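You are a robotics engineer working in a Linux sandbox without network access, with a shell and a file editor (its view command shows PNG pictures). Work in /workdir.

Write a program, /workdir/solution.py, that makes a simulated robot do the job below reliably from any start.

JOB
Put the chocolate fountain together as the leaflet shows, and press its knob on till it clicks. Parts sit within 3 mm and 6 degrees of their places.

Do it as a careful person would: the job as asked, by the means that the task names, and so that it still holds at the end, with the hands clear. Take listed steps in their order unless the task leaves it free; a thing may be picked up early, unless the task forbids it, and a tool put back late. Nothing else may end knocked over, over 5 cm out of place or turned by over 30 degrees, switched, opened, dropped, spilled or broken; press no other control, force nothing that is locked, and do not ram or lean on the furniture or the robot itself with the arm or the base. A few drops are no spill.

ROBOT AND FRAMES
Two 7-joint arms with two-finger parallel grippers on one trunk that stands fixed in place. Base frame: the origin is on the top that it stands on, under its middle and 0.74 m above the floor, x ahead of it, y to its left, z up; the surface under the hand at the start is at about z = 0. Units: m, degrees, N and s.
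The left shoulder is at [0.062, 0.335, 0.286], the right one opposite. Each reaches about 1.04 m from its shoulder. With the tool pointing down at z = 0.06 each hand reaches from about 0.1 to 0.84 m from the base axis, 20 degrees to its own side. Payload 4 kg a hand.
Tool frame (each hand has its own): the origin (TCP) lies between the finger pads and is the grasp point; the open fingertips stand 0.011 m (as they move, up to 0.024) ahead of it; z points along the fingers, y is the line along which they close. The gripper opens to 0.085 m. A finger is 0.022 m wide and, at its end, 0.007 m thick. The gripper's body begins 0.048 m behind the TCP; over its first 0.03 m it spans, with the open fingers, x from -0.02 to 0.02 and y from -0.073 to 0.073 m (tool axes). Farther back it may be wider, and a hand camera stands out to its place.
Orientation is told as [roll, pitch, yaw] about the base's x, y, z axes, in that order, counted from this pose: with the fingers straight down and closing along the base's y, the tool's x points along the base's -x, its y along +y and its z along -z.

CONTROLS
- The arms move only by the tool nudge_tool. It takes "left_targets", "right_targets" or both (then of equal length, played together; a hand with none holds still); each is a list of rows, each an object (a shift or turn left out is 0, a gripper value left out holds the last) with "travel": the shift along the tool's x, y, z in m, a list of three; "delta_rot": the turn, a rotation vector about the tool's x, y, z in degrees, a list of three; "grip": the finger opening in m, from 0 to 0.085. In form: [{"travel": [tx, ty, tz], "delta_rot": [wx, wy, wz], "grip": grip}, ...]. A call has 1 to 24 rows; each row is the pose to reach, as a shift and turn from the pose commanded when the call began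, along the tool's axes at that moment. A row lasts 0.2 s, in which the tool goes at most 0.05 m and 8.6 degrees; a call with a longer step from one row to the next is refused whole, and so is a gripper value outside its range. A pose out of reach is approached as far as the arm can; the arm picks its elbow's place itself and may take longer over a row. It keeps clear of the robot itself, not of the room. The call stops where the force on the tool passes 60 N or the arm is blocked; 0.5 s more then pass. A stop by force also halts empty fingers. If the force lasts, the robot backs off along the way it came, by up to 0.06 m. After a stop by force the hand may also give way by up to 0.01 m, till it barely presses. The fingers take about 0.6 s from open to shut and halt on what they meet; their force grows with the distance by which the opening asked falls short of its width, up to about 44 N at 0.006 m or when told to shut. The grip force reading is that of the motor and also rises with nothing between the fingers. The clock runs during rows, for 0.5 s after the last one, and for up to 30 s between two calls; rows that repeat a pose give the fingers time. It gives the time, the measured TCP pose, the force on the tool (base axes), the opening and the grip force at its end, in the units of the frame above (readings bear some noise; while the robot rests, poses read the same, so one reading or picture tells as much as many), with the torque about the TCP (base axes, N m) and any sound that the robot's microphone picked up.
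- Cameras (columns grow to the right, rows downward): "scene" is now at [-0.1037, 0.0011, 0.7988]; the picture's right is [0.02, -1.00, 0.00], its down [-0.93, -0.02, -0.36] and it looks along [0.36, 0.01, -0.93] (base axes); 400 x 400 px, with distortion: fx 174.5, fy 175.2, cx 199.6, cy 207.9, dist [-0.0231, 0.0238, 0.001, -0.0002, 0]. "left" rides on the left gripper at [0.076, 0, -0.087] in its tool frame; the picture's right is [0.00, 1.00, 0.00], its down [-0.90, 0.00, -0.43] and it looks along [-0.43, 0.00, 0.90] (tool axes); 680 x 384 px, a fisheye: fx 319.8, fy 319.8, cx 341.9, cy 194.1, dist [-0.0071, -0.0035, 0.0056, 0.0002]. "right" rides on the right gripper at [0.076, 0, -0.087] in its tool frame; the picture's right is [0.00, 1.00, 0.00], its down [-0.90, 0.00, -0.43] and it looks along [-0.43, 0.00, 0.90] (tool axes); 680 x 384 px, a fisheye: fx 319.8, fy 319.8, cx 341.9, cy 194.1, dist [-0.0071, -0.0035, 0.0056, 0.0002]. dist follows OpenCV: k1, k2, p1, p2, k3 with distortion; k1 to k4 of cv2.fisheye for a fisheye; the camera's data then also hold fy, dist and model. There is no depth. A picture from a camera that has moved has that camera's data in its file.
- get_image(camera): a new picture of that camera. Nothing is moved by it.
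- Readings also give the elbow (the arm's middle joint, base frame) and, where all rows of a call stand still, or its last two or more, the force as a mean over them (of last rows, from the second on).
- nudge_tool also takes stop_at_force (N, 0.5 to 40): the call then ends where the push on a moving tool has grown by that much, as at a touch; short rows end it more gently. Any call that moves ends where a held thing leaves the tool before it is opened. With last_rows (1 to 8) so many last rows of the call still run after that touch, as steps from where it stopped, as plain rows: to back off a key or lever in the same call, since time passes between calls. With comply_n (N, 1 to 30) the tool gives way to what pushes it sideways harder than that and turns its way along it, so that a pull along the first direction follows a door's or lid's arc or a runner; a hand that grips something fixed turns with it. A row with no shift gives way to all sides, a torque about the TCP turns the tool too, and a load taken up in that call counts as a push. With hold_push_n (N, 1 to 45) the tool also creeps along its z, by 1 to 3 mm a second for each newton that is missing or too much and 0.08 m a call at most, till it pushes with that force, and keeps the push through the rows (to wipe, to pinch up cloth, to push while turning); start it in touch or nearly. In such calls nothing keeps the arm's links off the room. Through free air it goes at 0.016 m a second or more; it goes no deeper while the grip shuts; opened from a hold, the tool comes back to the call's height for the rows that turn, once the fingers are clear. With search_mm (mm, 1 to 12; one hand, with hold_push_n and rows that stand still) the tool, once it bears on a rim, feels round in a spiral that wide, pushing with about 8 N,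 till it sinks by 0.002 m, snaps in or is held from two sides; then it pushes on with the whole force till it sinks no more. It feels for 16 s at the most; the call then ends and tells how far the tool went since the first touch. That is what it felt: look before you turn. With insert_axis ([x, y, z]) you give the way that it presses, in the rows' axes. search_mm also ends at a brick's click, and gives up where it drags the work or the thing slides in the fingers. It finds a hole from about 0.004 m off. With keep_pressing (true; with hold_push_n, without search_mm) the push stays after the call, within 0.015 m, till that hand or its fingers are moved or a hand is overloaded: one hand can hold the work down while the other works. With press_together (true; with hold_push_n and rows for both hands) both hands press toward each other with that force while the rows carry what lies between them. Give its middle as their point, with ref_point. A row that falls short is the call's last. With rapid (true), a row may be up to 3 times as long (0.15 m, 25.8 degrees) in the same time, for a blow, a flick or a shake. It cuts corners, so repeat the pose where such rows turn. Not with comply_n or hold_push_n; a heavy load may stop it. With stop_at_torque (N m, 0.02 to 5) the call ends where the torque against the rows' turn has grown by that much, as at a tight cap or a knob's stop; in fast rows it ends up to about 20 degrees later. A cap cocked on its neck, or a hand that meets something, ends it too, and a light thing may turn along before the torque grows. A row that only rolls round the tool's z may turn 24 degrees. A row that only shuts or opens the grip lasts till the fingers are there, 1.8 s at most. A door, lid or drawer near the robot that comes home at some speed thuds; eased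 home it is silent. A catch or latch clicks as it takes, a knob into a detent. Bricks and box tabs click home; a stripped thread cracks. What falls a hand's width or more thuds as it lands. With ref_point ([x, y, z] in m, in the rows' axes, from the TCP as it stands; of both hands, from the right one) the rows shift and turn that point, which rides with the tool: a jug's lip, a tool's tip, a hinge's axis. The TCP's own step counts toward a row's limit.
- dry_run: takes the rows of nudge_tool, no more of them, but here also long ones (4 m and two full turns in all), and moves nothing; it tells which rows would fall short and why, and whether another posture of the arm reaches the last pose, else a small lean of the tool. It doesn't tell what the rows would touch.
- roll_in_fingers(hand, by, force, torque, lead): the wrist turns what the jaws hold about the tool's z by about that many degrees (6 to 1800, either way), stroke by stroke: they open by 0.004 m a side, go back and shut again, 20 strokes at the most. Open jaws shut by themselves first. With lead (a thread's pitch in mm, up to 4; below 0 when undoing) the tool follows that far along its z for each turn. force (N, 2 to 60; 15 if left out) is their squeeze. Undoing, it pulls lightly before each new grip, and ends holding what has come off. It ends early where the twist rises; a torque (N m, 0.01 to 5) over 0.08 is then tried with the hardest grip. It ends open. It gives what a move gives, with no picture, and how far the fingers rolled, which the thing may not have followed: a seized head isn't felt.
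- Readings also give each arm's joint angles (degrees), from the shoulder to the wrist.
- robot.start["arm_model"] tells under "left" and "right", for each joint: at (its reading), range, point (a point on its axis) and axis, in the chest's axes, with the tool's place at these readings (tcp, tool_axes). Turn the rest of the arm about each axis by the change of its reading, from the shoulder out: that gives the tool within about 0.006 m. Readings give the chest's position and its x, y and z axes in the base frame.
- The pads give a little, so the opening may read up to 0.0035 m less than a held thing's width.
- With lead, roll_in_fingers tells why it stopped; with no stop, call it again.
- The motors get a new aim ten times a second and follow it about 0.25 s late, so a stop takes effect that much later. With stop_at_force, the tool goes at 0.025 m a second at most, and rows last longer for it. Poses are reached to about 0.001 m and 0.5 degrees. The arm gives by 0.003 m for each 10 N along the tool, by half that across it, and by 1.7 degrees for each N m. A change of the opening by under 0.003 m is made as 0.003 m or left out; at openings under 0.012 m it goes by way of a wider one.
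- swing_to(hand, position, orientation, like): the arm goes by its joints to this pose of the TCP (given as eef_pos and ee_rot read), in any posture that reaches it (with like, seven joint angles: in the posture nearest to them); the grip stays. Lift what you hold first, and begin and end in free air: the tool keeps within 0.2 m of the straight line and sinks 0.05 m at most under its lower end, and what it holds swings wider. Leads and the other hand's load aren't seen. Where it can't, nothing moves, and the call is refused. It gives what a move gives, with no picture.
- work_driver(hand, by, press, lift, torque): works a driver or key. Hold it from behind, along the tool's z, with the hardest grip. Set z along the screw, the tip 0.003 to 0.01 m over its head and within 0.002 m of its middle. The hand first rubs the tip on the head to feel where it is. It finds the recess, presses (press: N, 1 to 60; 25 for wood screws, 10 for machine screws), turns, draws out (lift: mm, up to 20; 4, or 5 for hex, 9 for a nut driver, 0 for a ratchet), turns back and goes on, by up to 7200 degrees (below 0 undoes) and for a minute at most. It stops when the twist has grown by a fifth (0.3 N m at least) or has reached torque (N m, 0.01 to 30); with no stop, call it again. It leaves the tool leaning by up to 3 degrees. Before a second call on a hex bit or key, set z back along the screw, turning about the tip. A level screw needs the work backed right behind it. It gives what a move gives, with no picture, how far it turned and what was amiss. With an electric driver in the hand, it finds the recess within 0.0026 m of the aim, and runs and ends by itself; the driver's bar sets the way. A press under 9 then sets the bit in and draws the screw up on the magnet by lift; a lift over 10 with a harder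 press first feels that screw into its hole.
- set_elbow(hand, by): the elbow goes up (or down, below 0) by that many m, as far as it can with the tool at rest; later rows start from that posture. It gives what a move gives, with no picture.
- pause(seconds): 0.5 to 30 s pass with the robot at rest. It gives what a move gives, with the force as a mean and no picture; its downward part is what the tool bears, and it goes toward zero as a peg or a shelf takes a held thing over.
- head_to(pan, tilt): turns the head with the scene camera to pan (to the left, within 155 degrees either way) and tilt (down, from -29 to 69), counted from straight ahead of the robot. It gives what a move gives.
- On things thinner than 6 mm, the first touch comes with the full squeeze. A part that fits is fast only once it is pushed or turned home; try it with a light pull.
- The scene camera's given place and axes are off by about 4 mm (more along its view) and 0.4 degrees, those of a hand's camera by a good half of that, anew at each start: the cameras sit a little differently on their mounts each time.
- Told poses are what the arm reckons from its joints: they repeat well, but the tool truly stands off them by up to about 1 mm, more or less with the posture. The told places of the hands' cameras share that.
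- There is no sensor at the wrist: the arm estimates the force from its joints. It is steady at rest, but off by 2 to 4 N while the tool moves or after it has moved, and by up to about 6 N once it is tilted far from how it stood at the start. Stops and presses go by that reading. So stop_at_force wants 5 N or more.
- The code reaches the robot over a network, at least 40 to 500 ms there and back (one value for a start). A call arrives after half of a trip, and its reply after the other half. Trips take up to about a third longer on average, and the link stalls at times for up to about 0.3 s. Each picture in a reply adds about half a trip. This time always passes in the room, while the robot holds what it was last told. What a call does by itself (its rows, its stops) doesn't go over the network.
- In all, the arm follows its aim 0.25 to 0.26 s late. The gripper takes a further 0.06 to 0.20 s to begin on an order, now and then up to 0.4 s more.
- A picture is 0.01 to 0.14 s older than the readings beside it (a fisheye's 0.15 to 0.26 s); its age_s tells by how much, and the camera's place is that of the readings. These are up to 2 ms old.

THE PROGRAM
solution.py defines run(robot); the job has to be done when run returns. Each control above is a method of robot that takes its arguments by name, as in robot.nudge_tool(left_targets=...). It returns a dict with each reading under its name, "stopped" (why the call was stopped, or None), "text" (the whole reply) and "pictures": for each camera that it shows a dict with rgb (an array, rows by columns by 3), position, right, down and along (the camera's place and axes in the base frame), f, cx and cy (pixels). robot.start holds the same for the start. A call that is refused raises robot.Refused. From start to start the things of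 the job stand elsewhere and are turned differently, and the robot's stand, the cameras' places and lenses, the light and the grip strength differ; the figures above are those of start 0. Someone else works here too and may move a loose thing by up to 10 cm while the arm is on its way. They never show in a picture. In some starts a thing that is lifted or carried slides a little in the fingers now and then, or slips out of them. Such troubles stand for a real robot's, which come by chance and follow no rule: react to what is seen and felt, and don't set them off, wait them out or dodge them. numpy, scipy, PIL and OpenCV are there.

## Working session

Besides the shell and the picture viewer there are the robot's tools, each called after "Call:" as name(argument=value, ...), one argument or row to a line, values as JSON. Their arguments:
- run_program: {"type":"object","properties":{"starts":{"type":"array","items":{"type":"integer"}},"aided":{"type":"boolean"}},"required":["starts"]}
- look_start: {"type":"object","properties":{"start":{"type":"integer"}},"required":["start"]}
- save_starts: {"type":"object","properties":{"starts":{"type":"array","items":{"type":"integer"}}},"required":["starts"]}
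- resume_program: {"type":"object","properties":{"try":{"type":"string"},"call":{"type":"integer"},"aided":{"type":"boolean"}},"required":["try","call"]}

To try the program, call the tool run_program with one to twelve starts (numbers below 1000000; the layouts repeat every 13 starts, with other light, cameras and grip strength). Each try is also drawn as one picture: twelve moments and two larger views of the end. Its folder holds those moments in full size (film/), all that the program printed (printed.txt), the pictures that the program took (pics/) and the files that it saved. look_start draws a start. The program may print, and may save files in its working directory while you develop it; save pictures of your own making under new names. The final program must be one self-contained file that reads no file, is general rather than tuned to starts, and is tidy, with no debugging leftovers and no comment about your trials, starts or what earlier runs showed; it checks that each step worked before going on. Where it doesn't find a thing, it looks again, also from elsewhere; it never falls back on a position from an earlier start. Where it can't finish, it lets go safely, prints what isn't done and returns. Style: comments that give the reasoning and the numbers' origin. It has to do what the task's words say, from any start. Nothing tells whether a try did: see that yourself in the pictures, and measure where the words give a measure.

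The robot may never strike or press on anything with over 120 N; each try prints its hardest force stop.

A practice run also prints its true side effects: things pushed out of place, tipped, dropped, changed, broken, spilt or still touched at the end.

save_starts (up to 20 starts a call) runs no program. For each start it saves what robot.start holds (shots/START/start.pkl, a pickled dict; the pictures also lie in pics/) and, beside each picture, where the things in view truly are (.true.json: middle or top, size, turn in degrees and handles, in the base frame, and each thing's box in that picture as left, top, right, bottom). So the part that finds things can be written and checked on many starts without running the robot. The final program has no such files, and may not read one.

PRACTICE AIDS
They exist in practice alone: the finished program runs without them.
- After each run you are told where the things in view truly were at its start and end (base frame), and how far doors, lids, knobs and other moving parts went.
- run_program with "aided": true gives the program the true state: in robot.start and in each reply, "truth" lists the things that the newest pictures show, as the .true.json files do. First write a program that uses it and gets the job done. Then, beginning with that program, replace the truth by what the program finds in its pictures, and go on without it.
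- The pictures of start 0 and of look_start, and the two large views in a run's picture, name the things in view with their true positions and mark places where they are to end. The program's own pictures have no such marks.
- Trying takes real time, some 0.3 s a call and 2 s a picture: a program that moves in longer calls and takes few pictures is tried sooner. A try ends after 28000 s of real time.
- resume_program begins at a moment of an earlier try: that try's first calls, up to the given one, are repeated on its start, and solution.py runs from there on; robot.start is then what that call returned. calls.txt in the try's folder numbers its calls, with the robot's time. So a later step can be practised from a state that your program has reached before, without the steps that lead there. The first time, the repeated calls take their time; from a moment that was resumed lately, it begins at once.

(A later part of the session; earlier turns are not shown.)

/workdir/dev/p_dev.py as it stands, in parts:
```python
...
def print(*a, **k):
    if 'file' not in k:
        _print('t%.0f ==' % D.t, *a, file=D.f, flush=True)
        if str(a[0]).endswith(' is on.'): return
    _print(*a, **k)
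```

View /workdir/dev/ends020.png

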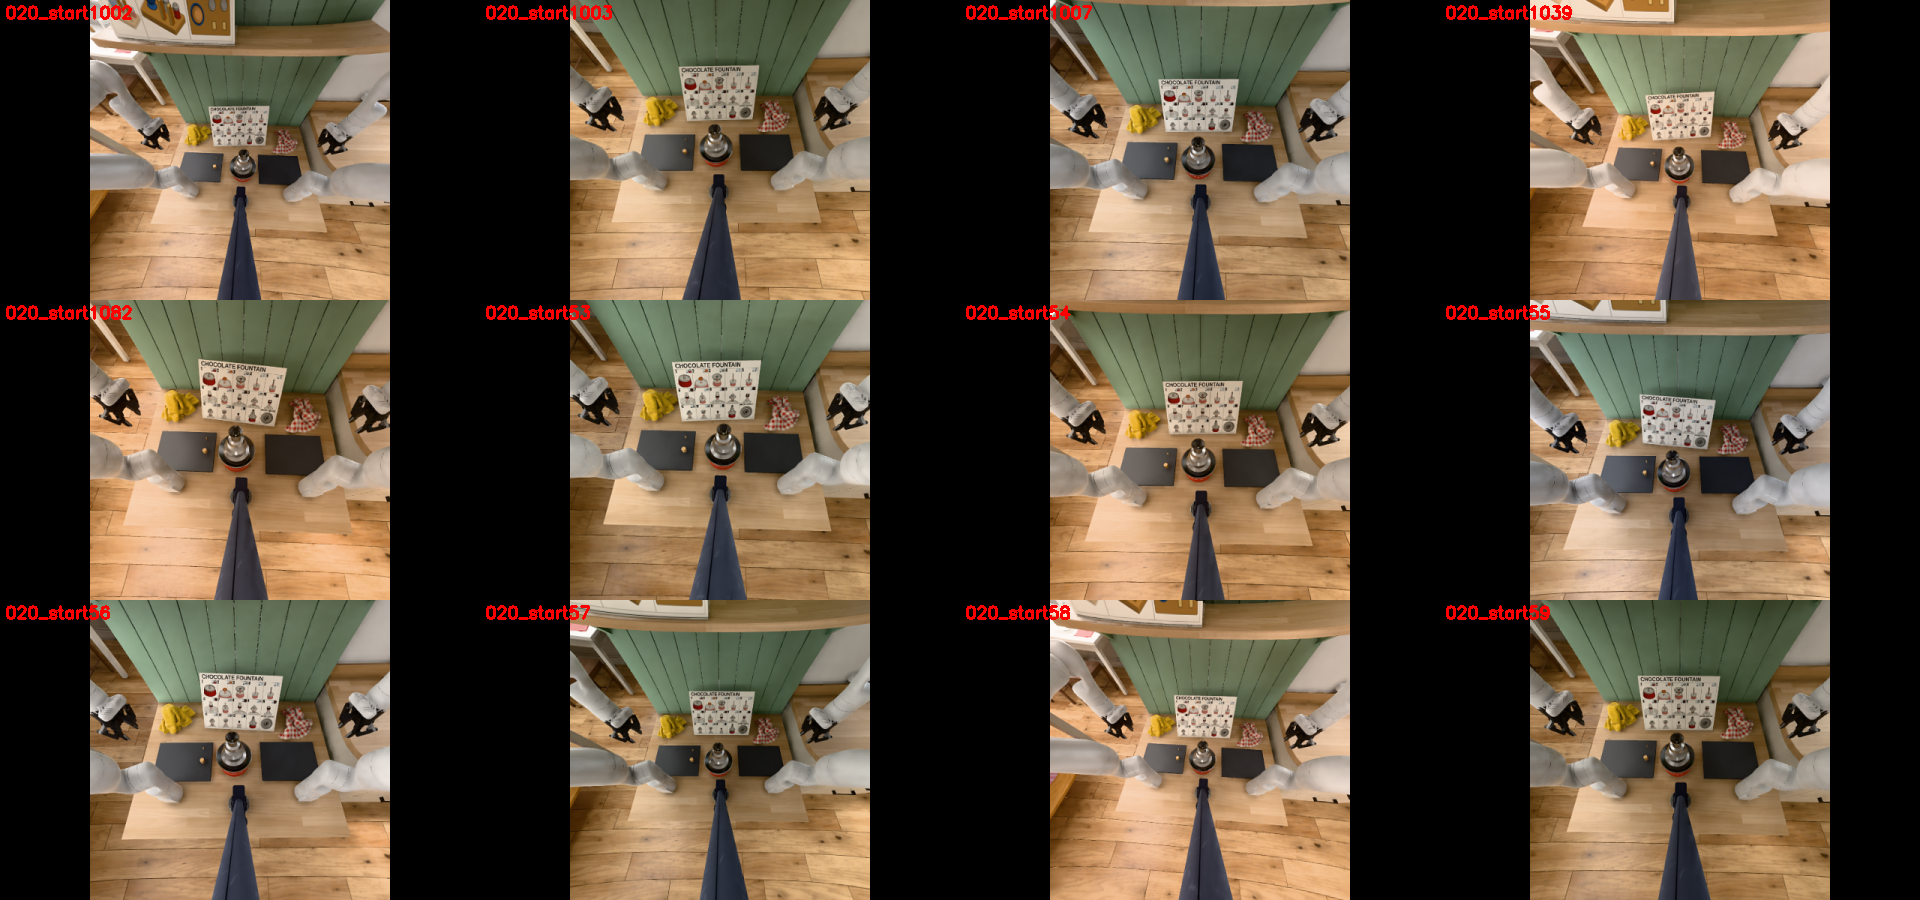

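Call:
run_program(
  starts=[60,61,62,63,64,65,66,67,68,69,70,71],
  aided=false,
)

```text
start 60: the program ran to its end; ended at 554 s after 356 calls; force stops 0; side effects: none; picture: runs/021_start60/film.png
truly, at the start (base frame, m): chocolate fountain base middle [0.185, 0.001, 0.056], turned -73.0 degrees; orange seal ring middle [0.155, 0.197, 0.015], turned -90.0 degrees; fountain basin middle [0.235, 0.352, 0.026], turned -90.0 degrees; auger middle [0.305, 0.197, 0.105], turned -90.0 degrees; fountain column middle [0.23, 0.197, 0.095], turned -90.0 degrees; spacer ring middle [0.155, -0.153, 0.021], turned -90.0 degrees; large tier middle [0.283, -0.188, 0.028], turned -90.0 degrees; spacer ring middle [0.155, -0.219, 0.021], turned -90.0 degrees; middle tier middle [0.295, -0.318, 0.028], turned -90.0 degrees; spacer ring middle [0.155, -0.285, 0.021], turned -90.0 degrees; small tier middle [0.227, -0.39, 0.028], turned -90.0 degrees; fountain crown middle [0.155, -0.353, 0.024], turned -90.0 degrees; auger knob middle [0.21, -0.288, 0.022], turned -90.0 degrees; leaflet middle [0.523, 0.031, 0.133], turned -87.0 degrees; tiers board middle [0.235, -0.278, 0.005], turned -90.0 degrees; checked napkin middle [0.498, -0.354, 0.022], its own corners [[0.587, -0.297, 0.001], [0.525, -0.405, 0.001], [0.519, -0.43, 0.001], [0.391, -0.235, 0.001]], 26% lying open
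truly, at the end (base frame, m): chocolate fountain base middle [0.185, 0.001, 0.056], turned -73.0 degrees; fountain basin middle [0.185, 0.002, 0.096], turned -90.0 degrees; auger middle [0.185, 0.001, 0.189], turned -93.0 degrees; fountain column middle [0.184, 0.001, 0.179], turned -95.0 degrees; spacer ring middle [0.184, 0.001, 0.169], turned -120.0 degrees; large tier middle [0.184, 0.002, 0.14], turned -90.0 degrees; spacer ring middle [0.184, 0.002, 0.123], turned -100.0 degrees; middle tier middle [0.185, 0.002, 0.186], turned -100.0 degrees; spacer ring middle [0.185, 0.001, 0.215], turned 170.0 degrees; small tier middle [0.185, 0.001, 0.232], turned -150.0 degrees; fountain crown middle [0.184, 0.002, 0.264], turned -130.0 degrees; auger knob middle [0.185, 0.001, 0.284], turned -132.0 degrees; basin board middle [0.235, 0.302, 0.018], turned -90.0 degrees; tiers board middle [0.235, -0.278, 0.005], turned -90.0 degrees; yellow t-shirt middle [0.513, 0.391, 0.032], its own corners (two of the hem, then the upper outer ends) [[0.434, 0.387, 0.001], [0.506, 0.395, 0.001], [0.562, 0.293, 0.001], [0.459, 0.468, 0.001]], the middle of its top edge [0.597, 0.369, 0.005], 21% lying open; checked napkin middle [0.498, -0.354, 0.022], its own corners [[0.587, -0.297, 0.001], [0.525, -0.405, 0.001], [0.519, -0.43, 0.001], [0.391, -0.235, 0.001]], 26% lying open
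The fountain is together, and its knob has clicked.

start 61: the program ran to its end; ended at 589 s after 399 calls; force stops 0; side effects: none; picture: runs/021_start61/film.png
truly, at the start (base frame, m): chocolate fountain base middle [0.211, 0.002, 0.056], turned -83.0 degrees; orange seal ring middle [0.155, 0.197, 0.015], turned -90.0 degrees; fountain basin middle [0.235, 0.352, 0.026], turned -90.0 degrees; auger middle [0.305, 0.197, 0.105], turned -90.0 degrees; fountain column middle [0.23, 0.197, 0.095], turned -90.0 degrees; spacer ring middle [0.155, -0.153, 0.021], turned -90.0 degrees; large tier middle [0.283, -0.188, 0.028], turned -90.0 degrees; spacer ring middle [0.155, -0.219, 0.021], turned -90.0 degrees; middle tier middle [0.295, -0.318, 0.028], turned -90.0 degrees; spacer ring middle [0.155, -0.285, 0.021], turned -90.0 degrees; small tier middle [0.227, -0.39, 0.028], turned -90.0 degrees; fountain crown middle [0.155, -0.353, 0.024], turned -90.0 degrees; auger knob middle [0.21, -0.288, 0.022], turned -90.0 degrees; leaflet middle [0.521, 0.035, 0.133], turned -94.0 degrees; checked napkin middle [0.498, -0.354, 0.022], its own corners [[0.587, -0.297, 0.001], [0.525, -0.405, 0.001], [0.519, -0.43, 0.001], [0.391, -0.235, 0.001]], 26% lying open; tiers board middle [0.235, -0.278, 0.005], turned -90.0 degrees
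truly, at the end (base frame, m): chocolate fountain base middle [0.211, 0.002, 0.056], turned -83.0 degrees; fountain basin middle [0.21, 0.002, 0.096], turned -97.0 degrees; auger middle [0.211, 0.001, 0.189], turned -89.0 degrees; fountain column middle [0.21, 0.002, 0.179], turned -86.0 degrees; large tier middle [0.21, 0.002, 0.14], turned -90.0 degrees; middle tier middle [0.211, 0.002, 0.186], turned -110.0 degrees; small tier middle [0.21, 0.002, 0.232], turned -150.0 degrees; fountain crown middle [0.211, 0.003, 0.264], turned -163.0 degrees; auger knob middle [0.211, 0.001, 0.284], turned -130.0 degrees; basin board middle [0.235, 0.302, 0.018], turned -90.0 degrees; tiers board middle [0.235, -0.278, 0.005], turned -90.0 degrees; yellow t-shirt middle [0.513, 0.391, 0.032], its own corners (two of the hem, then the upper outer ends) [[0.434, 0.387, 0.001], [0.506, 0.395, 0.001], [0.562, 0.293, 0.001], [0.459, 0.468, 0.001]], the middle of its top edge [0.597, 0.369, 0.005], 21% lying open; checked napkin middle [0.498, -0.354, 0.022], its own corners [[0.587, -0.297, 0.001], [0.525, -0.405, 0.001], [0.519, -0.43, 0.001], [0.391, -0.235, 0.001]], 26% lying open
The crown is no longer where it was.
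The fountain is together, and its knob has clicked.

start 62: the program ran to its end; ended at 710 s after 395 calls; force stops 0; side effects: none; picture: runs/021_start62/film.png
truly, at the start (base frame, m): chocolate fountain base middle [0.191, -0.003, 0.056], turned -77.0 degrees; orange seal ring middle [0.155, 0.197, 0.015], turned -90.0 degrees; fountain basin middle [0.235, 0.352, 0.026], turned -90.0 degrees; auger middle [0.305, 0.197, 0.105], turned -90.0 degrees; fountain column middle [0.23, 0.197, 0.095], turned -90.0 degrees; spacer ring middle [0.155, -0.153, 0.021], turned -90.0 degrees; large tier middle [0.283, -0.188, 0.028], turned -90.0 degrees; spacer ring middle [0.155, -0.219, 0.021], turned -90.0 degrees; middle tier middle [0.295, -0.318, 0.028], turned -90.0 degrees; spacer ring middle [0.155, -0.285, 0.021], turned -90.0 degrees; small tier middle [0.227, -0.39, 0.028], turned -90.0 degrees; fountain crown middle [0.155, -0.353, 0.024], turned -90.0 degrees; auger knob middle [0.21, -0.288, 0.022], turned -90.0 degrees; leaflet middle [0.547, -0.015, 0.133], turned -88.0 degrees; tiers board middle [0.235, -0.278, 0.005], turned -90.0 degrees; checked napkin middle [0.498, -0.354, 0.022], its own corners [[0.587, -0.297, 0.001], [0.525, -0.405, 0.001], [0.519, -0.43, 0.001], [0.391, -0.235, 0.001]], 26% lying open
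truly, at the end (base frame, m): chocolate fountain base middle [0.191, -0.003, 0.056], turned -77.0 degrees; fountain basin middle [0.191, -0.003, 0.096], turned -80.0 degrees; auger middle [0.191, -0.003, 0.189], turned -91.0 degrees; fountain column middle [0.191, -0.002, 0.179], turned -91.0 degrees; spacer ring middle [0.191, -0.003, 0.169], turned -120.0 degrees; large tier middle [0.19, -0.002, 0.14], turned -90.0 degrees; middle tier middle [0.19, -0.002, 0.186], turned -69.0 degrees; spacer ring middle [0.191, -0.002, 0.215], turned 171.0 degrees; small tier middle [0.191, -0.003, 0.232], turned -150.0 degrees; fountain crown middle [0.191, -0.002, 0.264], turned -130.0 degrees; auger knob middle [0.191, -0.003, 0.284], turned -131.0 degrees; basin board middle [0.235, 0.302, 0.018], turned -90.0 degrees; tiers board middle [0.235, -0.278, 0.005], turned -90.0 degrees; yellow t-shirt middle [0.513, 0.391, 0.032], its own corners (two of the hem, then the upper outer ends) [[0.434, 0.387, 0.001], [0.506, 0.395, 0.001], [0.562, 0.293, 0.001], [0.459, 0.468, 0.001]], the middle of its top edge [0.597, 0.369, 0.005], 21% lying open; checked napkin middle [0.498, -0.354, 0.022], its own corners [[0.587, -0.297, 0.001], [0.525, -0.405, 0.001], [0.519, -0.43, 0.001], [0.391, -0.235, 0.001]], 26% lying open
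The middle tier is no longer where it was.
The fountain is together, and its knob has clicked.

start 63: the program ran to its end; ended at 543 s after 359 calls; force stops 0; side effects: none; picture: runs/021_start63/film.png
truly, at the start (base frame, m): chocolate fountain base middle [0.218, 0.014, 0.056], turned -92.0 degrees; orange seal ring middle [0.155, 0.197, 0.015], turned -90.0 degrees; fountain basin middle [0.235, 0.352, 0.026], turned -90.0 degrees; auger middle [0.305, 0.197, 0.105], turned -90.0 degrees; fountain column middle [0.23, 0.197, 0.095], turned -90.0 degrees; spacer ring middle [0.155, -0.153, 0.021], turned -90.0 degrees; large tier middle [0.283, -0.188, 0.028], turned -90.0 degrees; spacer ring middle [0.155, -0.219, 0.021], turned -90.0 degrees; middle tier middle [0.295, -0.318, 0.028], turned -90.0 degrees; spacer ring middle [0.155, -0.285, 0.021], turned -90.0 degrees; small tier middle [0.227, -0.39, 0.028], turned -90.0 degrees; fountain crown middle [0.155, -0.353, 0.024], turned -90.0 degrees; auger knob middle [0.21, -0.288, 0.022], turned -90.0 degrees; leaflet middle [0.523, 0.023, 0.133], turned -87.0 degrees; tiers board middle [0.235, -0.278, 0.005], turned -90.0 degrees; checked napkin middle [0.498, -0.354, 0.022], its own corners [[0.587, -0.296, 0.001], [0.525, -0.405, 0.001], [0.519, -0.43, 0.001], [0.391, -0.235, 0.001]], 26% lying open
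truly, at the end (base frame, m): chocolate fountain base middle [0.218, 0.014, 0.056], turned -92.0 degrees; fountain basin middle [0.218, 0.015, 0.096], turned -180.0 degrees; auger middle [0.217, 0.014, 0.189], turned -120.0 degrees; fountain column middle [0.217, 0.015, 0.179], turned -89.0 degrees; spacer ring middle [0.216, 0.015, 0.169], turned -120.0 degrees; large tier middle [0.217, 0.015, 0.14], turned -100.0 degrees; spacer ring middle [0.216, 0.015, 0.123], turned -110.0 degrees; middle tier middle [0.217, 0.015, 0.186], turned -110.0 degrees; spacer ring middle [0.217, 0.015, 0.215], turned 160.0 degrees; small tier middle [0.217, 0.014, 0.232], turned -160.0 degrees; fountain crown middle [0.217, 0.015, 0.264], turned -141.0 degrees; auger knob middle [0.217, 0.014, 0.284], turned -130.0 degrees; basin board middle [0.235, 0.302, 0.018], turned -90.0 degrees; tiers board middle [0.235, -0.278, 0.005], turned -90.0 degrees; yellow t-shirt middle [0.513, 0.391, 0.032], its own corners (two of the hem, then the upper outer ends) [[0.434, 0.387, 0.001], [0.506, 0.395, 0.001], [0.562, 0.293, 0.001], [0.458, 0.468, 0.001]], the middle of its top edge [0.597, 0.369, 0.005], 21% lying open; checked napkin middle [0.498, -0.354, 0.022], its own corners [[0.587, -0.296, 0.001], [0.525, -0.405, 0.001], [0.519, -0.43, 0.001], [0.391, -0.235, 0.001]], 26% lying open
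The fountain is together, and its knob has clicked.

start 64: the program ran to its end; ended at 581 s after 399 calls; force stops 0; side effects: none; picture: runs/021_start64/film.png
truly, at the start (base frame, m): chocolate fountain base middle [0.186, 0.019, 0.056], turned -90.0 degrees; orange seal ring middle [0.155, 0.197, 0.015], turned -90.0 degrees; fountain basin middle [0.235, 0.352, 0.026], turned -90.0 degrees; auger middle [0.305, 0.197, 0.105], turned -90.0 degrees; fountain column middle [0.23, 0.197, 0.095], turned -90.0 degrees; spacer ring middle [0.155, -0.153, 0.021], turned -90.0 degrees; large tier middle [0.283, -0.188, 0.028], turned -90.0 degrees; spacer ring middle [0.155, -0.219, 0.021], turned -90.0 degrees; middle tier middle [0.295, -0.318, 0.028], turned -90.0 degrees; spacer ring middle [0.155, -0.285, 0.021], turned -90.0 degrees; small tier middle [0.227, -0.39, 0.028], turned -90.0 degrees; fountain crown middle [0.155, -0.353, 0.024], turned -90.0 degrees; auger knob middle [0.21, -0.288, 0.022], turned -90.0 degrees; leaflet middle [0.538, 0.023, 0.133], turned -84.0 degrees; tiers board middle [0.235, -0.278, 0.005], turned -90.0 degrees; checked napkin middle [0.498, -0.354, 0.022], its own corners [[0.587, -0.297, 0.001], [0.525, -0.405, 0.001], [0.519, -0.43, 0.001], [0.391, -0.235, 0.001]], 26% lying open
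truly, at the end (base frame, m): chocolate fountain base middle [0.186, 0.019, 0.056], turned -90.0 degrees; fountain basin middle [0.186, 0.019, 0.096], turned -100.0 degrees; auger middle [0.186, 0.019, 0.189], turned -90.0 degrees; fountain column middle [0.185, 0.018, 0.179], turned -90.0 degrees; spacer ring middle [0.185, 0.018, 0.169], turned -120.0 degrees; large tier middle [0.185, 0.019, 0.14], turned -91.0 degrees; middle tier middle [0.186, 0.018, 0.186], turned -100.0 degrees; spacer ring middle [0.185, 0.019, 0.215], turned 170.0 degrees; small tier middle [0.186, 0.018, 0.232], turned -160.0 degrees; fountain crown middle [0.186, 0.018, 0.264], turned -130.0 degrees; auger knob middle [0.186, 0.019, 0.284], turned -133.0 degrees; basin board middle [0.235, 0.302, 0.018], turned -90.0 degrees; tiers board middle [0.235, -0.278, 0.005], turned -90.0 degrees; yellow t-shirt middle [0.513, 0.391, 0.032], its own corners (two of the hem, then the upper outer ends) [[0.434, 0.387, 0.001], [0.506, 0.395, 0.001], [0.562, 0.293, 0.001], [0.459, 0.468, 0.001]], the middle of its top edge [0.597, 0.369, 0.005], 21% lying open; checked napkin middle [0.498, -0.354, 0.022], its own corners [[0.587, -0.297, 0.001], [0.525, -0.405, 0.001], [0.519, -0.43, 0.001], [0.391, -0.235, 0.001]], 26% lying open
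The spacer is no longer where it was.
The fountain is together, and its knob has clicked.

start 65: the program ran to its end; ended at 598 s after 399 calls; force stops 0; side effects: none; picture: runs/021_start65/film.png
truly, at the start (base frame, m): chocolate fountain base middle [0.225, 0.023, 0.056], turned -108.0 degrees; orange seal ring middle [0.155, 0.197, 0.015], turned -90.0 degrees; fountain basin middle [0.235, 0.352, 0.026], turned -90.0 degrees; auger middle [0.305, 0.197, 0.105], turned -90.0 degrees; fountain column middle [0.23, 0.197, 0.095], turned -90.0 degrees; spacer ring middle [0.155, -0.153, 0.021], turned -90.0 degrees; large tier middle [0.283, -0.188, 0.028], turned -90.0 degrees; spacer ring middle [0.155, -0.219, 0.021], turned -90.0 degrees; middle tier middle [0.295, -0.318, 0.028], turned -90.0 degrees; spacer ring middle [0.155, -0.285, 0.021], turned -90.0 degrees; small tier middle [0.227, -0.39, 0.028], turned -90.0 degrees; fountain crown middle [0.155, -0.353, 0.024], turned -90.0 degrees; auger knob middle [0.21, -0.288, 0.022], turned -90.0 degrees; leaflet middle [0.526, 0.033, 0.133], turned -84.0 degrees; checked napkin middle [0.498, -0.354, 0.022], its own corners [[0.587, -0.297, 0.001], [0.525, -0.405, 0.001], [0.519, -0.43, 0.001], [0.391, -0.235, 0.001]], 26% lying open; tiers board middle [0.235, -0.278, 0.005], turned -90.0 degrees
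truly, at the end (base frame, m): chocolate fountain base middle [0.225, 0.023, 0.056], turned -108.0 degrees; fountain basin middle [0.225, 0.024, 0.096], turned 167.0 degrees; auger middle [0.224, 0.023, 0.189], turned -113.0 degrees; fountain column middle [0.224, 0.024, 0.179], turned -76.0 degrees; large tier middle [0.224, 0.024, 0.14], turned -100.0 degrees; middle tier middle [0.225, 0.024, 0.186], turned -105.0 degrees; small tier middle [0.224, 0.023, 0.232], turned -160.0 degrees; fountain crown middle [0.224, 0.023, 0.264], turned -172.0 degrees; auger knob middle [0.224, 0.023, 0.284], turned -152.0 degrees; basin board middle [0.235, 0.302, 0.018], turned -90.0 degrees; tiers board middle [0.235, -0.278, 0.005], turned -90.0 degrees; yellow t-shirt middle [0.513, 0.391, 0.032], its own corners (two of the hem, then the upper outer ends) [[0.434, 0.387, 0.001], [0.506, 0.395, 0.001], [0.562, 0.293, 0.001], [0.459, 0.468, 0.001]], the middle of its top edge [0.597, 0.369, 0.005], 21% lying open; checked napkin middle [0.498, -0.354, 0.022], its own corners [[0.587, -0.297, 0.001], [0.525, -0.405, 0.001], [0.519, -0.43, 0.001], [0.391, -0.235, 0.001]], 26% lying open
The crown is no longer where it was.
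The fountain is together, and its knob has clicked.

start 66: the program ran to its end; ended at 615 s after 395 calls; force stops 0; side effects: none; picture: runs/021_start66/film.png
truly, at the start (base frame, m): chocolate fountain base middle [0.204, -0.008, 0.056], turned -105.0 degrees; orange seal ring middle [0.155, 0.197, 0.015], turned -90.0 degrees; fountain basin middle [0.235, 0.352, 0.026], turned -90.0 degrees; auger middle [0.305, 0.197, 0.105], turned -90.0 degrees; fountain column middle [0.23, 0.197, 0.095], turned -90.0 degrees; spacer ring middle [0.155, -0.153, 0.021], turned -90.0 degrees; large tier middle [0.283, -0.188, 0.028], turned -90.0 degrees; spacer ring middle [0.155, -0.219, 0.021], turned -90.0 degrees; middle tier middle [0.295, -0.318, 0.028], turned -90.0 degrees; spacer ring middle [0.155, -0.285, 0.021], turned -90.0 degrees; small tier middle [0.227, -0.39, 0.028], turned -90.0 degrees; fountain crown middle [0.155, -0.353, 0.024], turned -90.0 degrees; auger knob middle [0.21, -0.288, 0.022], turned -90.0 degrees; leaflet middle [0.526, 0.029, 0.133], turned -87.0 degrees; tiers board middle [0.235, -0.278, 0.005], turned -90.0 degrees; checked napkin middle [0.498, -0.354, 0.022], its own corners [[0.587, -0.297, 0.001], [0.525, -0.405, 0.001], [0.519, -0.43, 0.001], [0.391, -0.235, 0.001]], 26% lying open
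truly, at the end (base frame, m): chocolate fountain base middle [0.204, -0.008, 0.056], turned -105.0 degrees; fountain basin middle [0.204, -0.009, 0.096], turned -83.0 degrees; auger middle [0.203, -0.008, 0.189], turned -92.0 degrees; fountain column middle [0.204, -0.008, 0.179], turned -90.0 degrees; large tier middle [0.203, -0.008, 0.14], turned -90.0 degrees; middle tier middle [0.204, -0.008, 0.186], turned -110.0 degrees; spacer ring middle [0.204, -0.008, 0.215], turned 171.0 degrees; small tier middle [0.203, -0.007, 0.232], turned -121.0 degrees; fountain crown middle [0.204, -0.008, 0.264], turned -116.0 degrees; auger knob middle [0.203, -0.008, 0.284], turned -105.0 degrees; basin board middle [0.235, 0.302, 0.018], turned -90.0 degrees; tiers board middle [0.235, -0.278, 0.005], turned -90.0 degrees; yellow t-shirt middle [0.513, 0.391, 0.032], its own corners (two of the hem, then the upper outer ends) [[0.434, 0.387, 0.001], [0.506, 0.395, 0.001], [0.562, 0.293, 0.001], [0.459, 0.468, 0.001]], the middle of its top edge [0.597, 0.369, 0.005], 21% lying open; checked napkin middle [0.498, -0.354, 0.022], its own corners [[0.587, -0.297, 0.001], [0.525, -0.405, 0.001], [0.519, -0.43, 0.001], [0.391, -0.235, 0.001]], 26% lying open
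The small tier is no longer where it was.
The fountain is together, and its knob has clicked.

start 67: the program ran to its end; ended at 543 s after 357 calls; force stops 0; side effects: none; picture: runs/021_start67/film.png
truly, at the start (base frame, m): chocolate fountain base middle [0.217, 0.015, 0.056], turned -113.0 degrees; orange seal ring middle [0.155, 0.197, 0.015], turned -90.0 degrees; fountain basin middle [0.235, 0.352, 0.026], turned -90.0 degrees; auger middle [0.305, 0.197, 0.105], turned -90.0 degrees; fountain column middle [0.23, 0.197, 0.095], turned -90.0 degrees; spacer ring middle [0.155, -0.153, 0.021], turned -90.0 degrees; large tier middle [0.283, -0.188, 0.028], turned -90.0 degrees; spacer ring middle [0.155, -0.219, 0.021], turned -90.0 degrees; middle tier middle [0.295, -0.318, 0.028], turned -90.0 degrees; spacer ring middle [0.155, -0.285, 0.021], turned -90.0 degrees; small tier middle [0.227, -0.39, 0.028], turned -90.0 degrees; fountain crown middle [0.155, -0.353, 0.024], turned -90.0 degrees; auger knob middle [0.21, -0.288, 0.022], turned -90.0 degrees; checked napkin middle [0.498, -0.354, 0.022], its own corners [[0.587, -0.297, 0.001], [0.525, -0.405, 0.001], [0.519, -0.43, 0.001], [0.391, -0.235, 0.001]], 26% lying open; leaflet middle [0.553, -0.003, 0.133], turned -89.0 degrees; tiers board middle [0.235, -0.278, 0.005], turned -90.0 degrees
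truly, at the end (base frame, m): chocolate fountain base middle [0.217, 0.015, 0.056], turned -113.0 degrees; fountain basin middle [0.216, 0.014, 0.096], turned -110.0 degrees; auger middle [0.217, 0.014, 0.189], turned -90.0 degrees; fountain column middle [0.217, 0.014, 0.179], turned -90.0 degrees; spacer ring middle [0.217, 0.014, 0.169], turned -120.0 degrees; large tier middle [0.216, 0.014, 0.14], turned -100.0 degrees; spacer ring middle [0.217, 0.014, 0.123], turned -110.0 degrees; middle tier middle [0.217, 0.014, 0.186], turned -110.0 degrees; spacer ring middle [0.217, 0.015, 0.215], turned 161.0 degrees; small tier middle [0.218, 0.014, 0.232], turned -160.0 degrees; fountain crown middle [0.217, 0.015, 0.264], turned -140.0 degrees; auger knob middle [0.217, 0.014, 0.284], turned -141.0 degrees; basin board middle [0.235, 0.302, 0.018], turned -90.0 degrees; tiers board middle [0.235, -0.278, 0.005], turned -90.0 degrees; yellow t-shirt middle [0.513, 0.391, 0.032], its own corners (two of the hem, then the upper outer ends) [[0.434, 0.387, 0.001], [0.506, 0.395, 0.001], [0.562, 0.293, 0.001], [0.459, 0.468, 0.001]], the middle of its top edge [0.597, 0.369, 0.005], 21% lying open; checked napkin middle [0.498, -0.354, 0.022], its own corners [[0.587, -0.297, 0.001], [0.525, -0.405, 0.001], [0.519, -0.43, 0.001], [0.391, -0.235, 0.001]], 26% lying open
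The fountain is together, and its knob has clicked.

start 68: the program ran to its end; ended at 582 s after 359 calls; force stops 0; side effects: none; picture: runs/021_start68/film.png
truly, at the start (base frame, m): chocolate fountain base middle [0.201, 0.028, 0.056], turned -75.0 degrees; orange seal ring middle [0.155, 0.197, 0.015], turned -90.0 degrees; fountain basin middle [0.235, 0.352, 0.026], turned -90.0 degrees; auger middle [0.305, 0.197, 0.105], turned -90.0 degrees; fountain column middle [0.23, 0.197, 0.095], turned -90.0 degrees; spacer ring middle [0.155, -0.153, 0.021], turned -90.0 degrees; large tier middle [0.283, -0.188, 0.028], turned -90.0 degrees; spacer ring middle [0.155, -0.219, 0.021], turned -90.0 degrees; middle tier middle [0.295, -0.318, 0.028], turned -90.0 degrees; spacer ring middle [0.155, -0.285, 0.021], turned -90.0 degrees; small tier middle [0.227, -0.39, 0.028], turned -90.0 degrees; fountain crown middle [0.155, -0.353, 0.024], turned -90.0 degrees; auger knob middle [0.21, -0.288, 0.022], turned -90.0 degrees; leaflet middle [0.521, 0.021, 0.133], turned -96.0 degrees; checked napkin middle [0.498, -0.354, 0.022], its own corners [[0.587, -0.297, 0.001], [0.525, -0.405, 0.001], [0.519, -0.43, 0.001], [0.391, -0.235, 0.001]], 26% lying open; tiers board middle [0.235, -0.278, 0.005], turned -90.0 degrees
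truly, at the end (base frame, m): chocolate fountain base middle [0.201, 0.028, 0.056], turned -75.0 degrees; fountain basin middle [0.2, 0.028, 0.096], turned 160.0 degrees; auger middle [0.201, 0.028, 0.189], turned -91.0 degrees; fountain column middle [0.2, 0.028, 0.179], turned -90.0 degrees; spacer ring middle [0.2, 0.028, 0.169], turned -120.0 degrees; large tier middle [0.201, 0.028, 0.14], turned -90.0 degrees; spacer ring middle [0.2, 0.028, 0.123], turned -110.0 degrees; middle tier middle [0.201, 0.028, 0.186], turned -110.0 degrees; spacer ring middle [0.201, 0.029, 0.215], turned 170.0 degrees; small tier middle [0.2, 0.028, 0.232], turned -150.0 degrees; fountain crown middle [0.201, 0.028, 0.264], turned -130.0 degrees; auger knob middle [0.201, 0.028, 0.284], turned -120.0 degrees; basin board middle [0.235, 0.302, 0.018], turned -90.0 degrees; tiers board middle [0.235, -0.278, 0.005], turned -90.0 degrees; yellow t-shirt middle [0.513, 0.391, 0.032], its own corners (two of the hem, then the upper outer ends) [[0.434, 0.387, 0.001], [0.506, 0.395, 0.001], [0.562, 0.293, 0.001], [0.459, 0.468, 0.001]], the middle of its top edge [0.597, 0.369, 0.005], 21% lying open; checked napkin middle [0.498, -0.354, 0.022], its own corners [[0.587, -0.297, 0.001], [0.525, -0.405, 0.001], [0.519, -0.43, 0.001], [0.391, -0.235, 0.001]], 26% lying open
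The fountain is together, and its knob has clicked.

start 69: the program ran to its end; ended at 546 s after 358 calls; force stops 0; side effects: none; picture: runs/021_start69/film.png
truly, at the start (base frame, m): chocolate fountain base middle [0.219, 0.023, 0.056], turned -93.0 degrees; orange seal ring middle [0.155, 0.197, 0.015], turned -90.0 degrees; fountain basin middle [0.235, 0.352, 0.026], turned -90.0 degrees; auger middle [0.305, 0.197, 0.105], turned -90.0 degrees; fountain column middle [0.23, 0.197, 0.095], turned -90.0 degrees; spacer ring middle [0.155, -0.153, 0.021], turned -90.0 degrees; large tier middle [0.283, -0.188, 0.028], turned -90.0 degrees; spacer ring middle [0.155, -0.219, 0.021], turned -90.0 degrees; middle tier middle [0.295, -0.318, 0.028], turned -90.0 degrees; spacer ring middle [0.155, -0.285, 0.021], turned -90.0 degrees; small tier middle [0.227, -0.39, 0.028], turned -90.0 degrees; fountain crown middle [0.155, -0.353, 0.024], turned -90.0 degrees; auger knob middle [0.21, -0.288, 0.022], turned -90.0 degrees; leaflet middle [0.537, -0.011, 0.133], turned -94.0 degrees; tiers board middle [0.235, -0.278, 0.005], turned -90.0 degrees; checked napkin middle [0.498, -0.354, 0.022], its own corners [[0.587, -0.297, 0.001], [0.525, -0.405, 0.001], [0.519, -0.43, 0.001], [0.391, -0.235, 0.001]], 26% lying open
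truly, at the end (base frame, m): chocolate fountain base middle [0.219, 0.023, 0.056], turned -93.0 degrees; fountain basin middle [0.219, 0.024, 0.096], turned 160.0 degrees; auger middle [0.219, 0.023, 0.189], turned -111.0 degrees; fountain column middle [0.218, 0.024, 0.179], turned -80.0 degrees; spacer ring middle [0.218, 0.024, 0.169], turned -129.0 degrees; large tier middle [0.217, 0.024, 0.14], turned -100.0 degrees; spacer ring middle [0.218, 0.024, 0.123], turned -110.0 degrees; middle tier middle [0.218, 0.024, 0.186], turned -109.0 degrees; spacer ring middle [0.218, 0.024, 0.215], turned 161.0 degrees; small tier middle [0.218, 0.024, 0.232], turned -160.0 degrees; fountain crown middle [0.217, 0.024, 0.264], turned -140.0 degrees; auger knob middle [0.219, 0.023, 0.284], turned -143.0 degrees; basin board middle [0.235, 0.302, 0.018], turned -90.0 degrees; tiers board middle [0.235, -0.278, 0.005], turned -90.0 degrees; yellow t-shirt middle [0.513, 0.391, 0.032], its own corners (two of the hem, then the upper outer ends) [[0.434, 0.387, 0.001], [0.506, 0.395, 0.001], [0.562, 0.293, 0.001], [0.459, 0.468, 0.001]], the middle of its top edge [0.597, 0.369, 0.005], 21% lying open; checked napkin middle [0.498, -0.354, 0.022], its own corners [[0.587, -0.297, 0.001], [0.525, -0.405, 0.001], [0.519, -0.43, 0.001], [0.391, -0.235, 0.001]], 26% lying open
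The fountain is together, and its knob has clicked.

start 70: the program ran to its end; ended at 550 s after 357 calls; force stops 0; side effects: none; picture: runs/021_start70/film.png
truly, at the start (base frame, m): chocolate fountain base middle [0.19, 0.012, 0.056], turned -103.0 degrees; orange seal ring middle [0.155, 0.197, 0.015], turned -90.0 degrees; fountain basin middle [0.235, 0.352, 0.026], turned -90.0 degrees; auger middle [0.305, 0.197, 0.105], turned -90.0 degrees; fountain column middle [0.23, 0.197, 0.095], turned -90.0 degrees; spacer ring middle [0.155, -0.153, 0.021], turned -90.0 degrees; large tier middle [0.283, -0.188, 0.028], turned -90.0 degrees; spacer ring middle [0.155, -0.219, 0.021], turned -90.0 degrees; middle tier middle [0.295, -0.318, 0.028], turned -90.0 degrees; spacer ring middle [0.155, -0.285, 0.021], turned -90.0 degrees; small tier middle [0.227, -0.39, 0.028], turned -90.0 degrees; fountain crown middle [0.155, -0.353, 0.024], turned -90.0 degrees; auger knob middle [0.21, -0.288, 0.022], turned -90.0 degrees; leaflet middle [0.543, -0.007, 0.133], turned -90.0 degrees; checked napkin middle [0.498, -0.354, 0.022], its own corners [[0.587, -0.297, 0.001], [0.525, -0.405, 0.001], [0.519, -0.43, 0.001], [0.391, -0.235, 0.001]], 26% lying open; tiers board middle [0.235, -0.278, 0.005], turned -90.0 degrees
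truly, at the end (base frame, m): chocolate fountain base middle [0.19, 0.012, 0.056], turned -103.0 degrees; fountain basin middle [0.189, 0.012, 0.096], turned -110.0 degrees; auger middle [0.19, 0.012, 0.189], turned -91.0 degrees; fountain column middle [0.19, 0.013, 0.179], turned -89.0 degrees; spacer ring middle [0.189, 0.013, 0.169], turned -120.0 degrees; large tier middle [0.19, 0.013, 0.14], turned -90.0 degrees; spacer ring middle [0.189, 0.013, 0.123], turned -100.0 degrees; middle tier middle [0.189, 0.013, 0.186], turned -110.0 degrees; spacer ring middle [0.19, 0.013, 0.215], turned 170.0 degrees; small tier middle [0.19, 0.013, 0.232], turned -160.0 degrees; fountain crown middle [0.19, 0.013, 0.264], turned -130.0 degrees; auger knob middle [0.19, 0.012, 0.284], turned -131.0 degrees; basin board middle [0.235, 0.302, 0.018], turned -90.0 degrees; tiers board middle [0.235, -0.278, 0.005], turned -90.0 degrees; yellow t-shirt middle [0.513, 0.391, 0.032], its own corners (two of the hem, then the upper outer ends) [[0.434, 0.387, 0.001], [0.506, 0.395, 0.001], [0.562, 0.293, 0.001], [0.459, 0.468, 0.001]], the middle of its top edge [0.597, 0.369, 0.005], 21% lying open; checked napkin middle [0.498, -0.354, 0.022], its own corners [[0.587, -0.297, 0.001], [0.525, -0.405, 0.001], [0.519, -0.43, 0.001], [0.391, -0.235, 0.001]], 26% lying open
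The fountain is together, and its knob has clicked.

start 71: the program ran to its end; ended at 663 s after 424 calls; force stops 0; side effects: none; picture: runs/021_start71/film.png
truly, at the start (base frame, m): chocolate fountain base middle [0.201, 0.015, 0.056], turned -85.0 degrees; orange seal ring middle [0.155, 0.197, 0.015], turned -90.0 degrees; fountain basin middle [0.235, 0.352, 0.026], turned -90.0 degrees; auger middle [0.305, 0.197, 0.105], turned -90.0 degrees; fountain column middle [0.23, 0.197, 0.095], turned -90.0 degrees; spacer ring middle [0.155, -0.153, 0.021], turned -90.0 degrees; large tier middle [0.283, -0.188, 0.028], turned -90.0 degrees; spacer ring middle [0.155, -0.219, 0.021], turned -90.0 degrees; middle tier middle [0.295, -0.318, 0.028], turned -90.0 degrees; spacer ring middle [0.155, -0.285, 0.021], turned -90.0 degrees; small tier middle [0.227, -0.39, 0.028], turned -90.0 degrees; fountain crown middle [0.155, -0.353, 0.024], turned -90.0 degrees; auger knob middle [0.21, -0.288, 0.022], turned -90.0 degrees; leaflet middle [0.532, 0.022, 0.133], turned -88.0 degrees; tiers board middle [0.235, -0.278, 0.005], turned -90.0 degrees; checked napkin middle [0.498, -0.354, 0.022], its own corners [[0.587, -0.297, 0.001], [0.525, -0.405, 0.001], [0.519, -0.43, 0.001], [0.391, -0.235, 0.001]], 26% lying open
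truly, at the end (base frame, m): chocolate fountain base middle [0.201, 0.015, 0.056], turned -85.0 degrees; fountain basin middle [0.201, 0.015, 0.096], turned 170.0 degrees; auger middle [0.201, 0.015, 0.189], turned -120.0 degrees; fountain column middle [0.2, 0.015, 0.179], turned -90.0 degrees; spacer ring middle [0.2, 0.016, 0.169], turned -120.0 degrees; large tier middle [0.201, 0.016, 0.14], turned -90.0 degrees; spacer ring middle [0.2, 0.015, 0.123], turned -100.0 degrees; middle tier middle [0.2, 0.015, 0.186], turned -109.0 degrees; spacer ring middle [0.201, 0.016, 0.215], turned 170.0 degrees; small tier middle [0.201, 0.015, 0.232], turned -150.0 degrees; fountain crown middle [0.201, 0.016, 0.264], turned -130.0 degrees; auger knob middle [0.201, 0.015, 0.284], turned -120.0 degrees; basin board middle [0.235, 0.302, 0.018], turned -90.0 degrees; tiers board middle [0.235, -0.278, 0.005], turned -90.0 degrees; yellow t-shirt middle [0.513, 0.391, 0.032], its own corners (two of the hem, then the upper outer ends) [[0.434, 0.387, 0.001], [0.506, 0.395, 0.001], [0.562, 0.293, 0.001], [0.459, 0.468, 0.001]], the middle of its top edge [0.597, 0.369, 0.005], 21% lying open; checked napkin middle [0.498, -0.354, 0.022], its own corners [[0.587, -0.297, 0.001], [0.525, -0.405, 0.001], [0.519, -0.43, 0.001], [0.391, -0.235, 0.001]], 26% lying open
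The seal is no longer where it was.
The fountain is together, and its knob has clicked.
```

```bash
cd /workdir; cmp solution.py runs/021_start60/solution.py && cmp solution.py runs/020_start53/solution.py && echo "same file in both batches"; 
for d in runs/020_start* runs/021_start*; do echo "$d: $(tr '\n' '|' < $d/printed.txt)"; done
head -5 runs/021_start62/calls.txt
echo; grep -ihoE "heard:[^.;]*|thud[a-z]*|knock[a-z]*|blocked|left the [a-z]*" runs/020_start*/calls.txt runs/021_start*/calls.txt | sort | uniq -c
python3 - <<'E'
import glob, cv2, numpy as np
fs=sorted(glob.glob('runs/021_start*/film.png'))
print(cv2.imread(fs[0]).shape)
fs=sorted(glob.glob('runs/021_start*/film/11_*.png'))
ims=[]
for f in fs:
    im=cv2.imread(f)[70:330,170:470]
    im=cv2.resize(im,None,fx=1.4,fy=1.4,interpolation=cv2.INTER_CUBIC)
    cv2.putText(im,f.split('/')[1],(5,18),cv2.FONT_HERSHEY_SIMPLEX,0.55,(0,0,255),2)
    ims.append(im)
cv2.imwrite('dev/ends021.png',np.vstack([np.hstack(ims[i:i+4]) for i in range(0,12,4)]))
E
```

```text
same file in both batches
runs/020_start1002: The fountain is together, and its knob has clicked.|
runs/020_start1003: The seal is no longer where it was.|The fountain is together, and its knob has clicked.|
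runs/020_start1007: The middle tier is no longer where it was.|The fountain is together, and its knob has clicked.|
runs/020_start1039: The middle tier slipped out of the fingers.|The fountain is together, and its knob has clicked.|
runs/020_start1082: The fountain is together, and its knob has clicked.|
runs/020_start53: The fountain is together, and its knob has clicked.|
runs/020_start54: The crown is no longer where it was.|The fountain is together, and its knob has clicked.|
runs/020_start55: The crown is no longer where it was.|The fountain is together, and its knob has clicked.|
runs/020_start56: The fountain is together, and its knob has clicked.|
runs/020_start57: The basin is no longer where it was.|The fountain is together, and its knob has clicked.|
runs/020_start58: The fountain is together, and its knob has clicked.|
runs/020_start59: The fountain is together, and its knob has clicked.|
runs/021_start60: The fountain is together, and its knob has clicked.|
runs/021_start61: The crown is no longer where it was.|The fountain is together, and its knob has clicked.|
runs/021_start62: The middle tier is no longer where it was.|The fountain is together, and its knob has clicked.|
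runs/021_start63: The fountain is together, and its knob has clicked.|
runs/021_start64: The spacer is no longer where it was.|The fountain is together, and its knob has clicked.|
runs/021_start65: The crown is no longer where it was.|The fountain is together, and its knob has clicked.|
runs/021_start66: The small tier is no longer where it was.|The fountain is together, and its knob has clicked.|
runs/021_start67: The fountain is together, and its knob has clicked.|
runs/021_start68: The fountain is together, and its knob has clicked.|
runs/021_start69: The fountain is together, and its knob has clicked.|
runs/021_start70: The fountain is together, and its knob has clicked.|
runs/021_start71: The seal is no longer where it was.|The fountain is together, and its knob has clicked.|
1 1.7 s nudge_tool
2 3.2 s nudge_tool
3 7.2 s swing_to
4 13.0 s swing_to
5 15.2 s swing_to

(1000, 1280, 3)
```

View /workdir/dev/ends021.png

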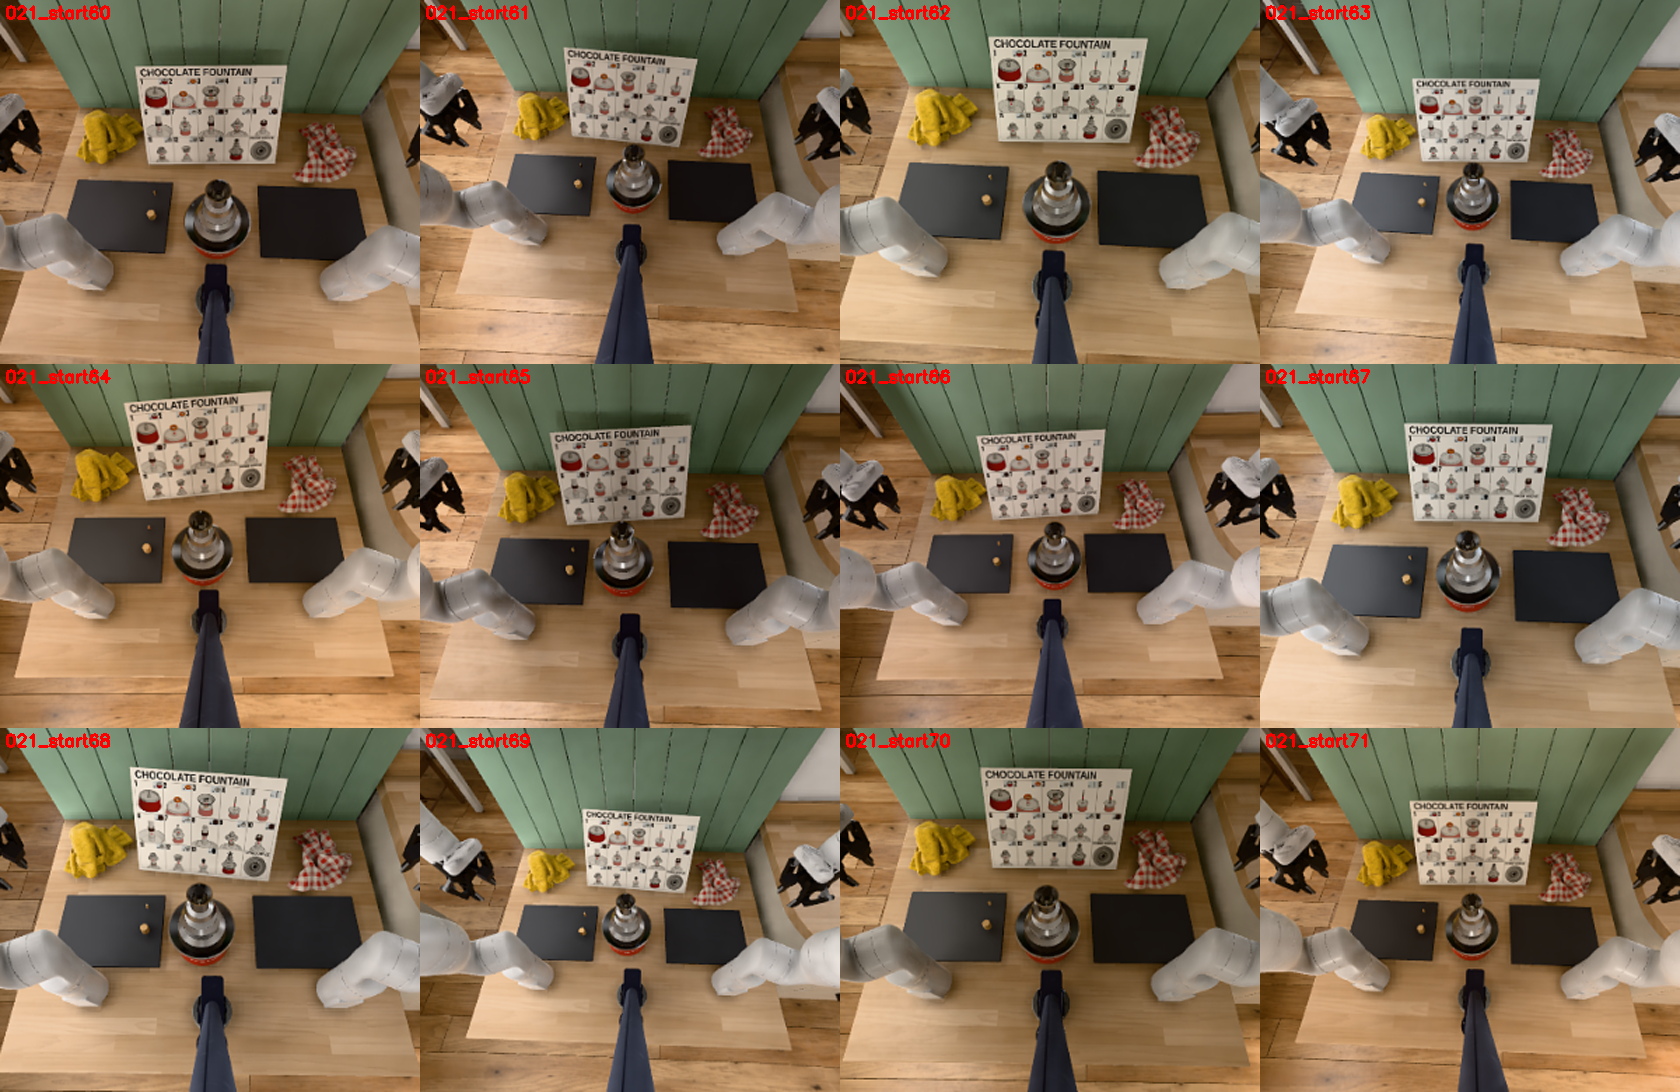

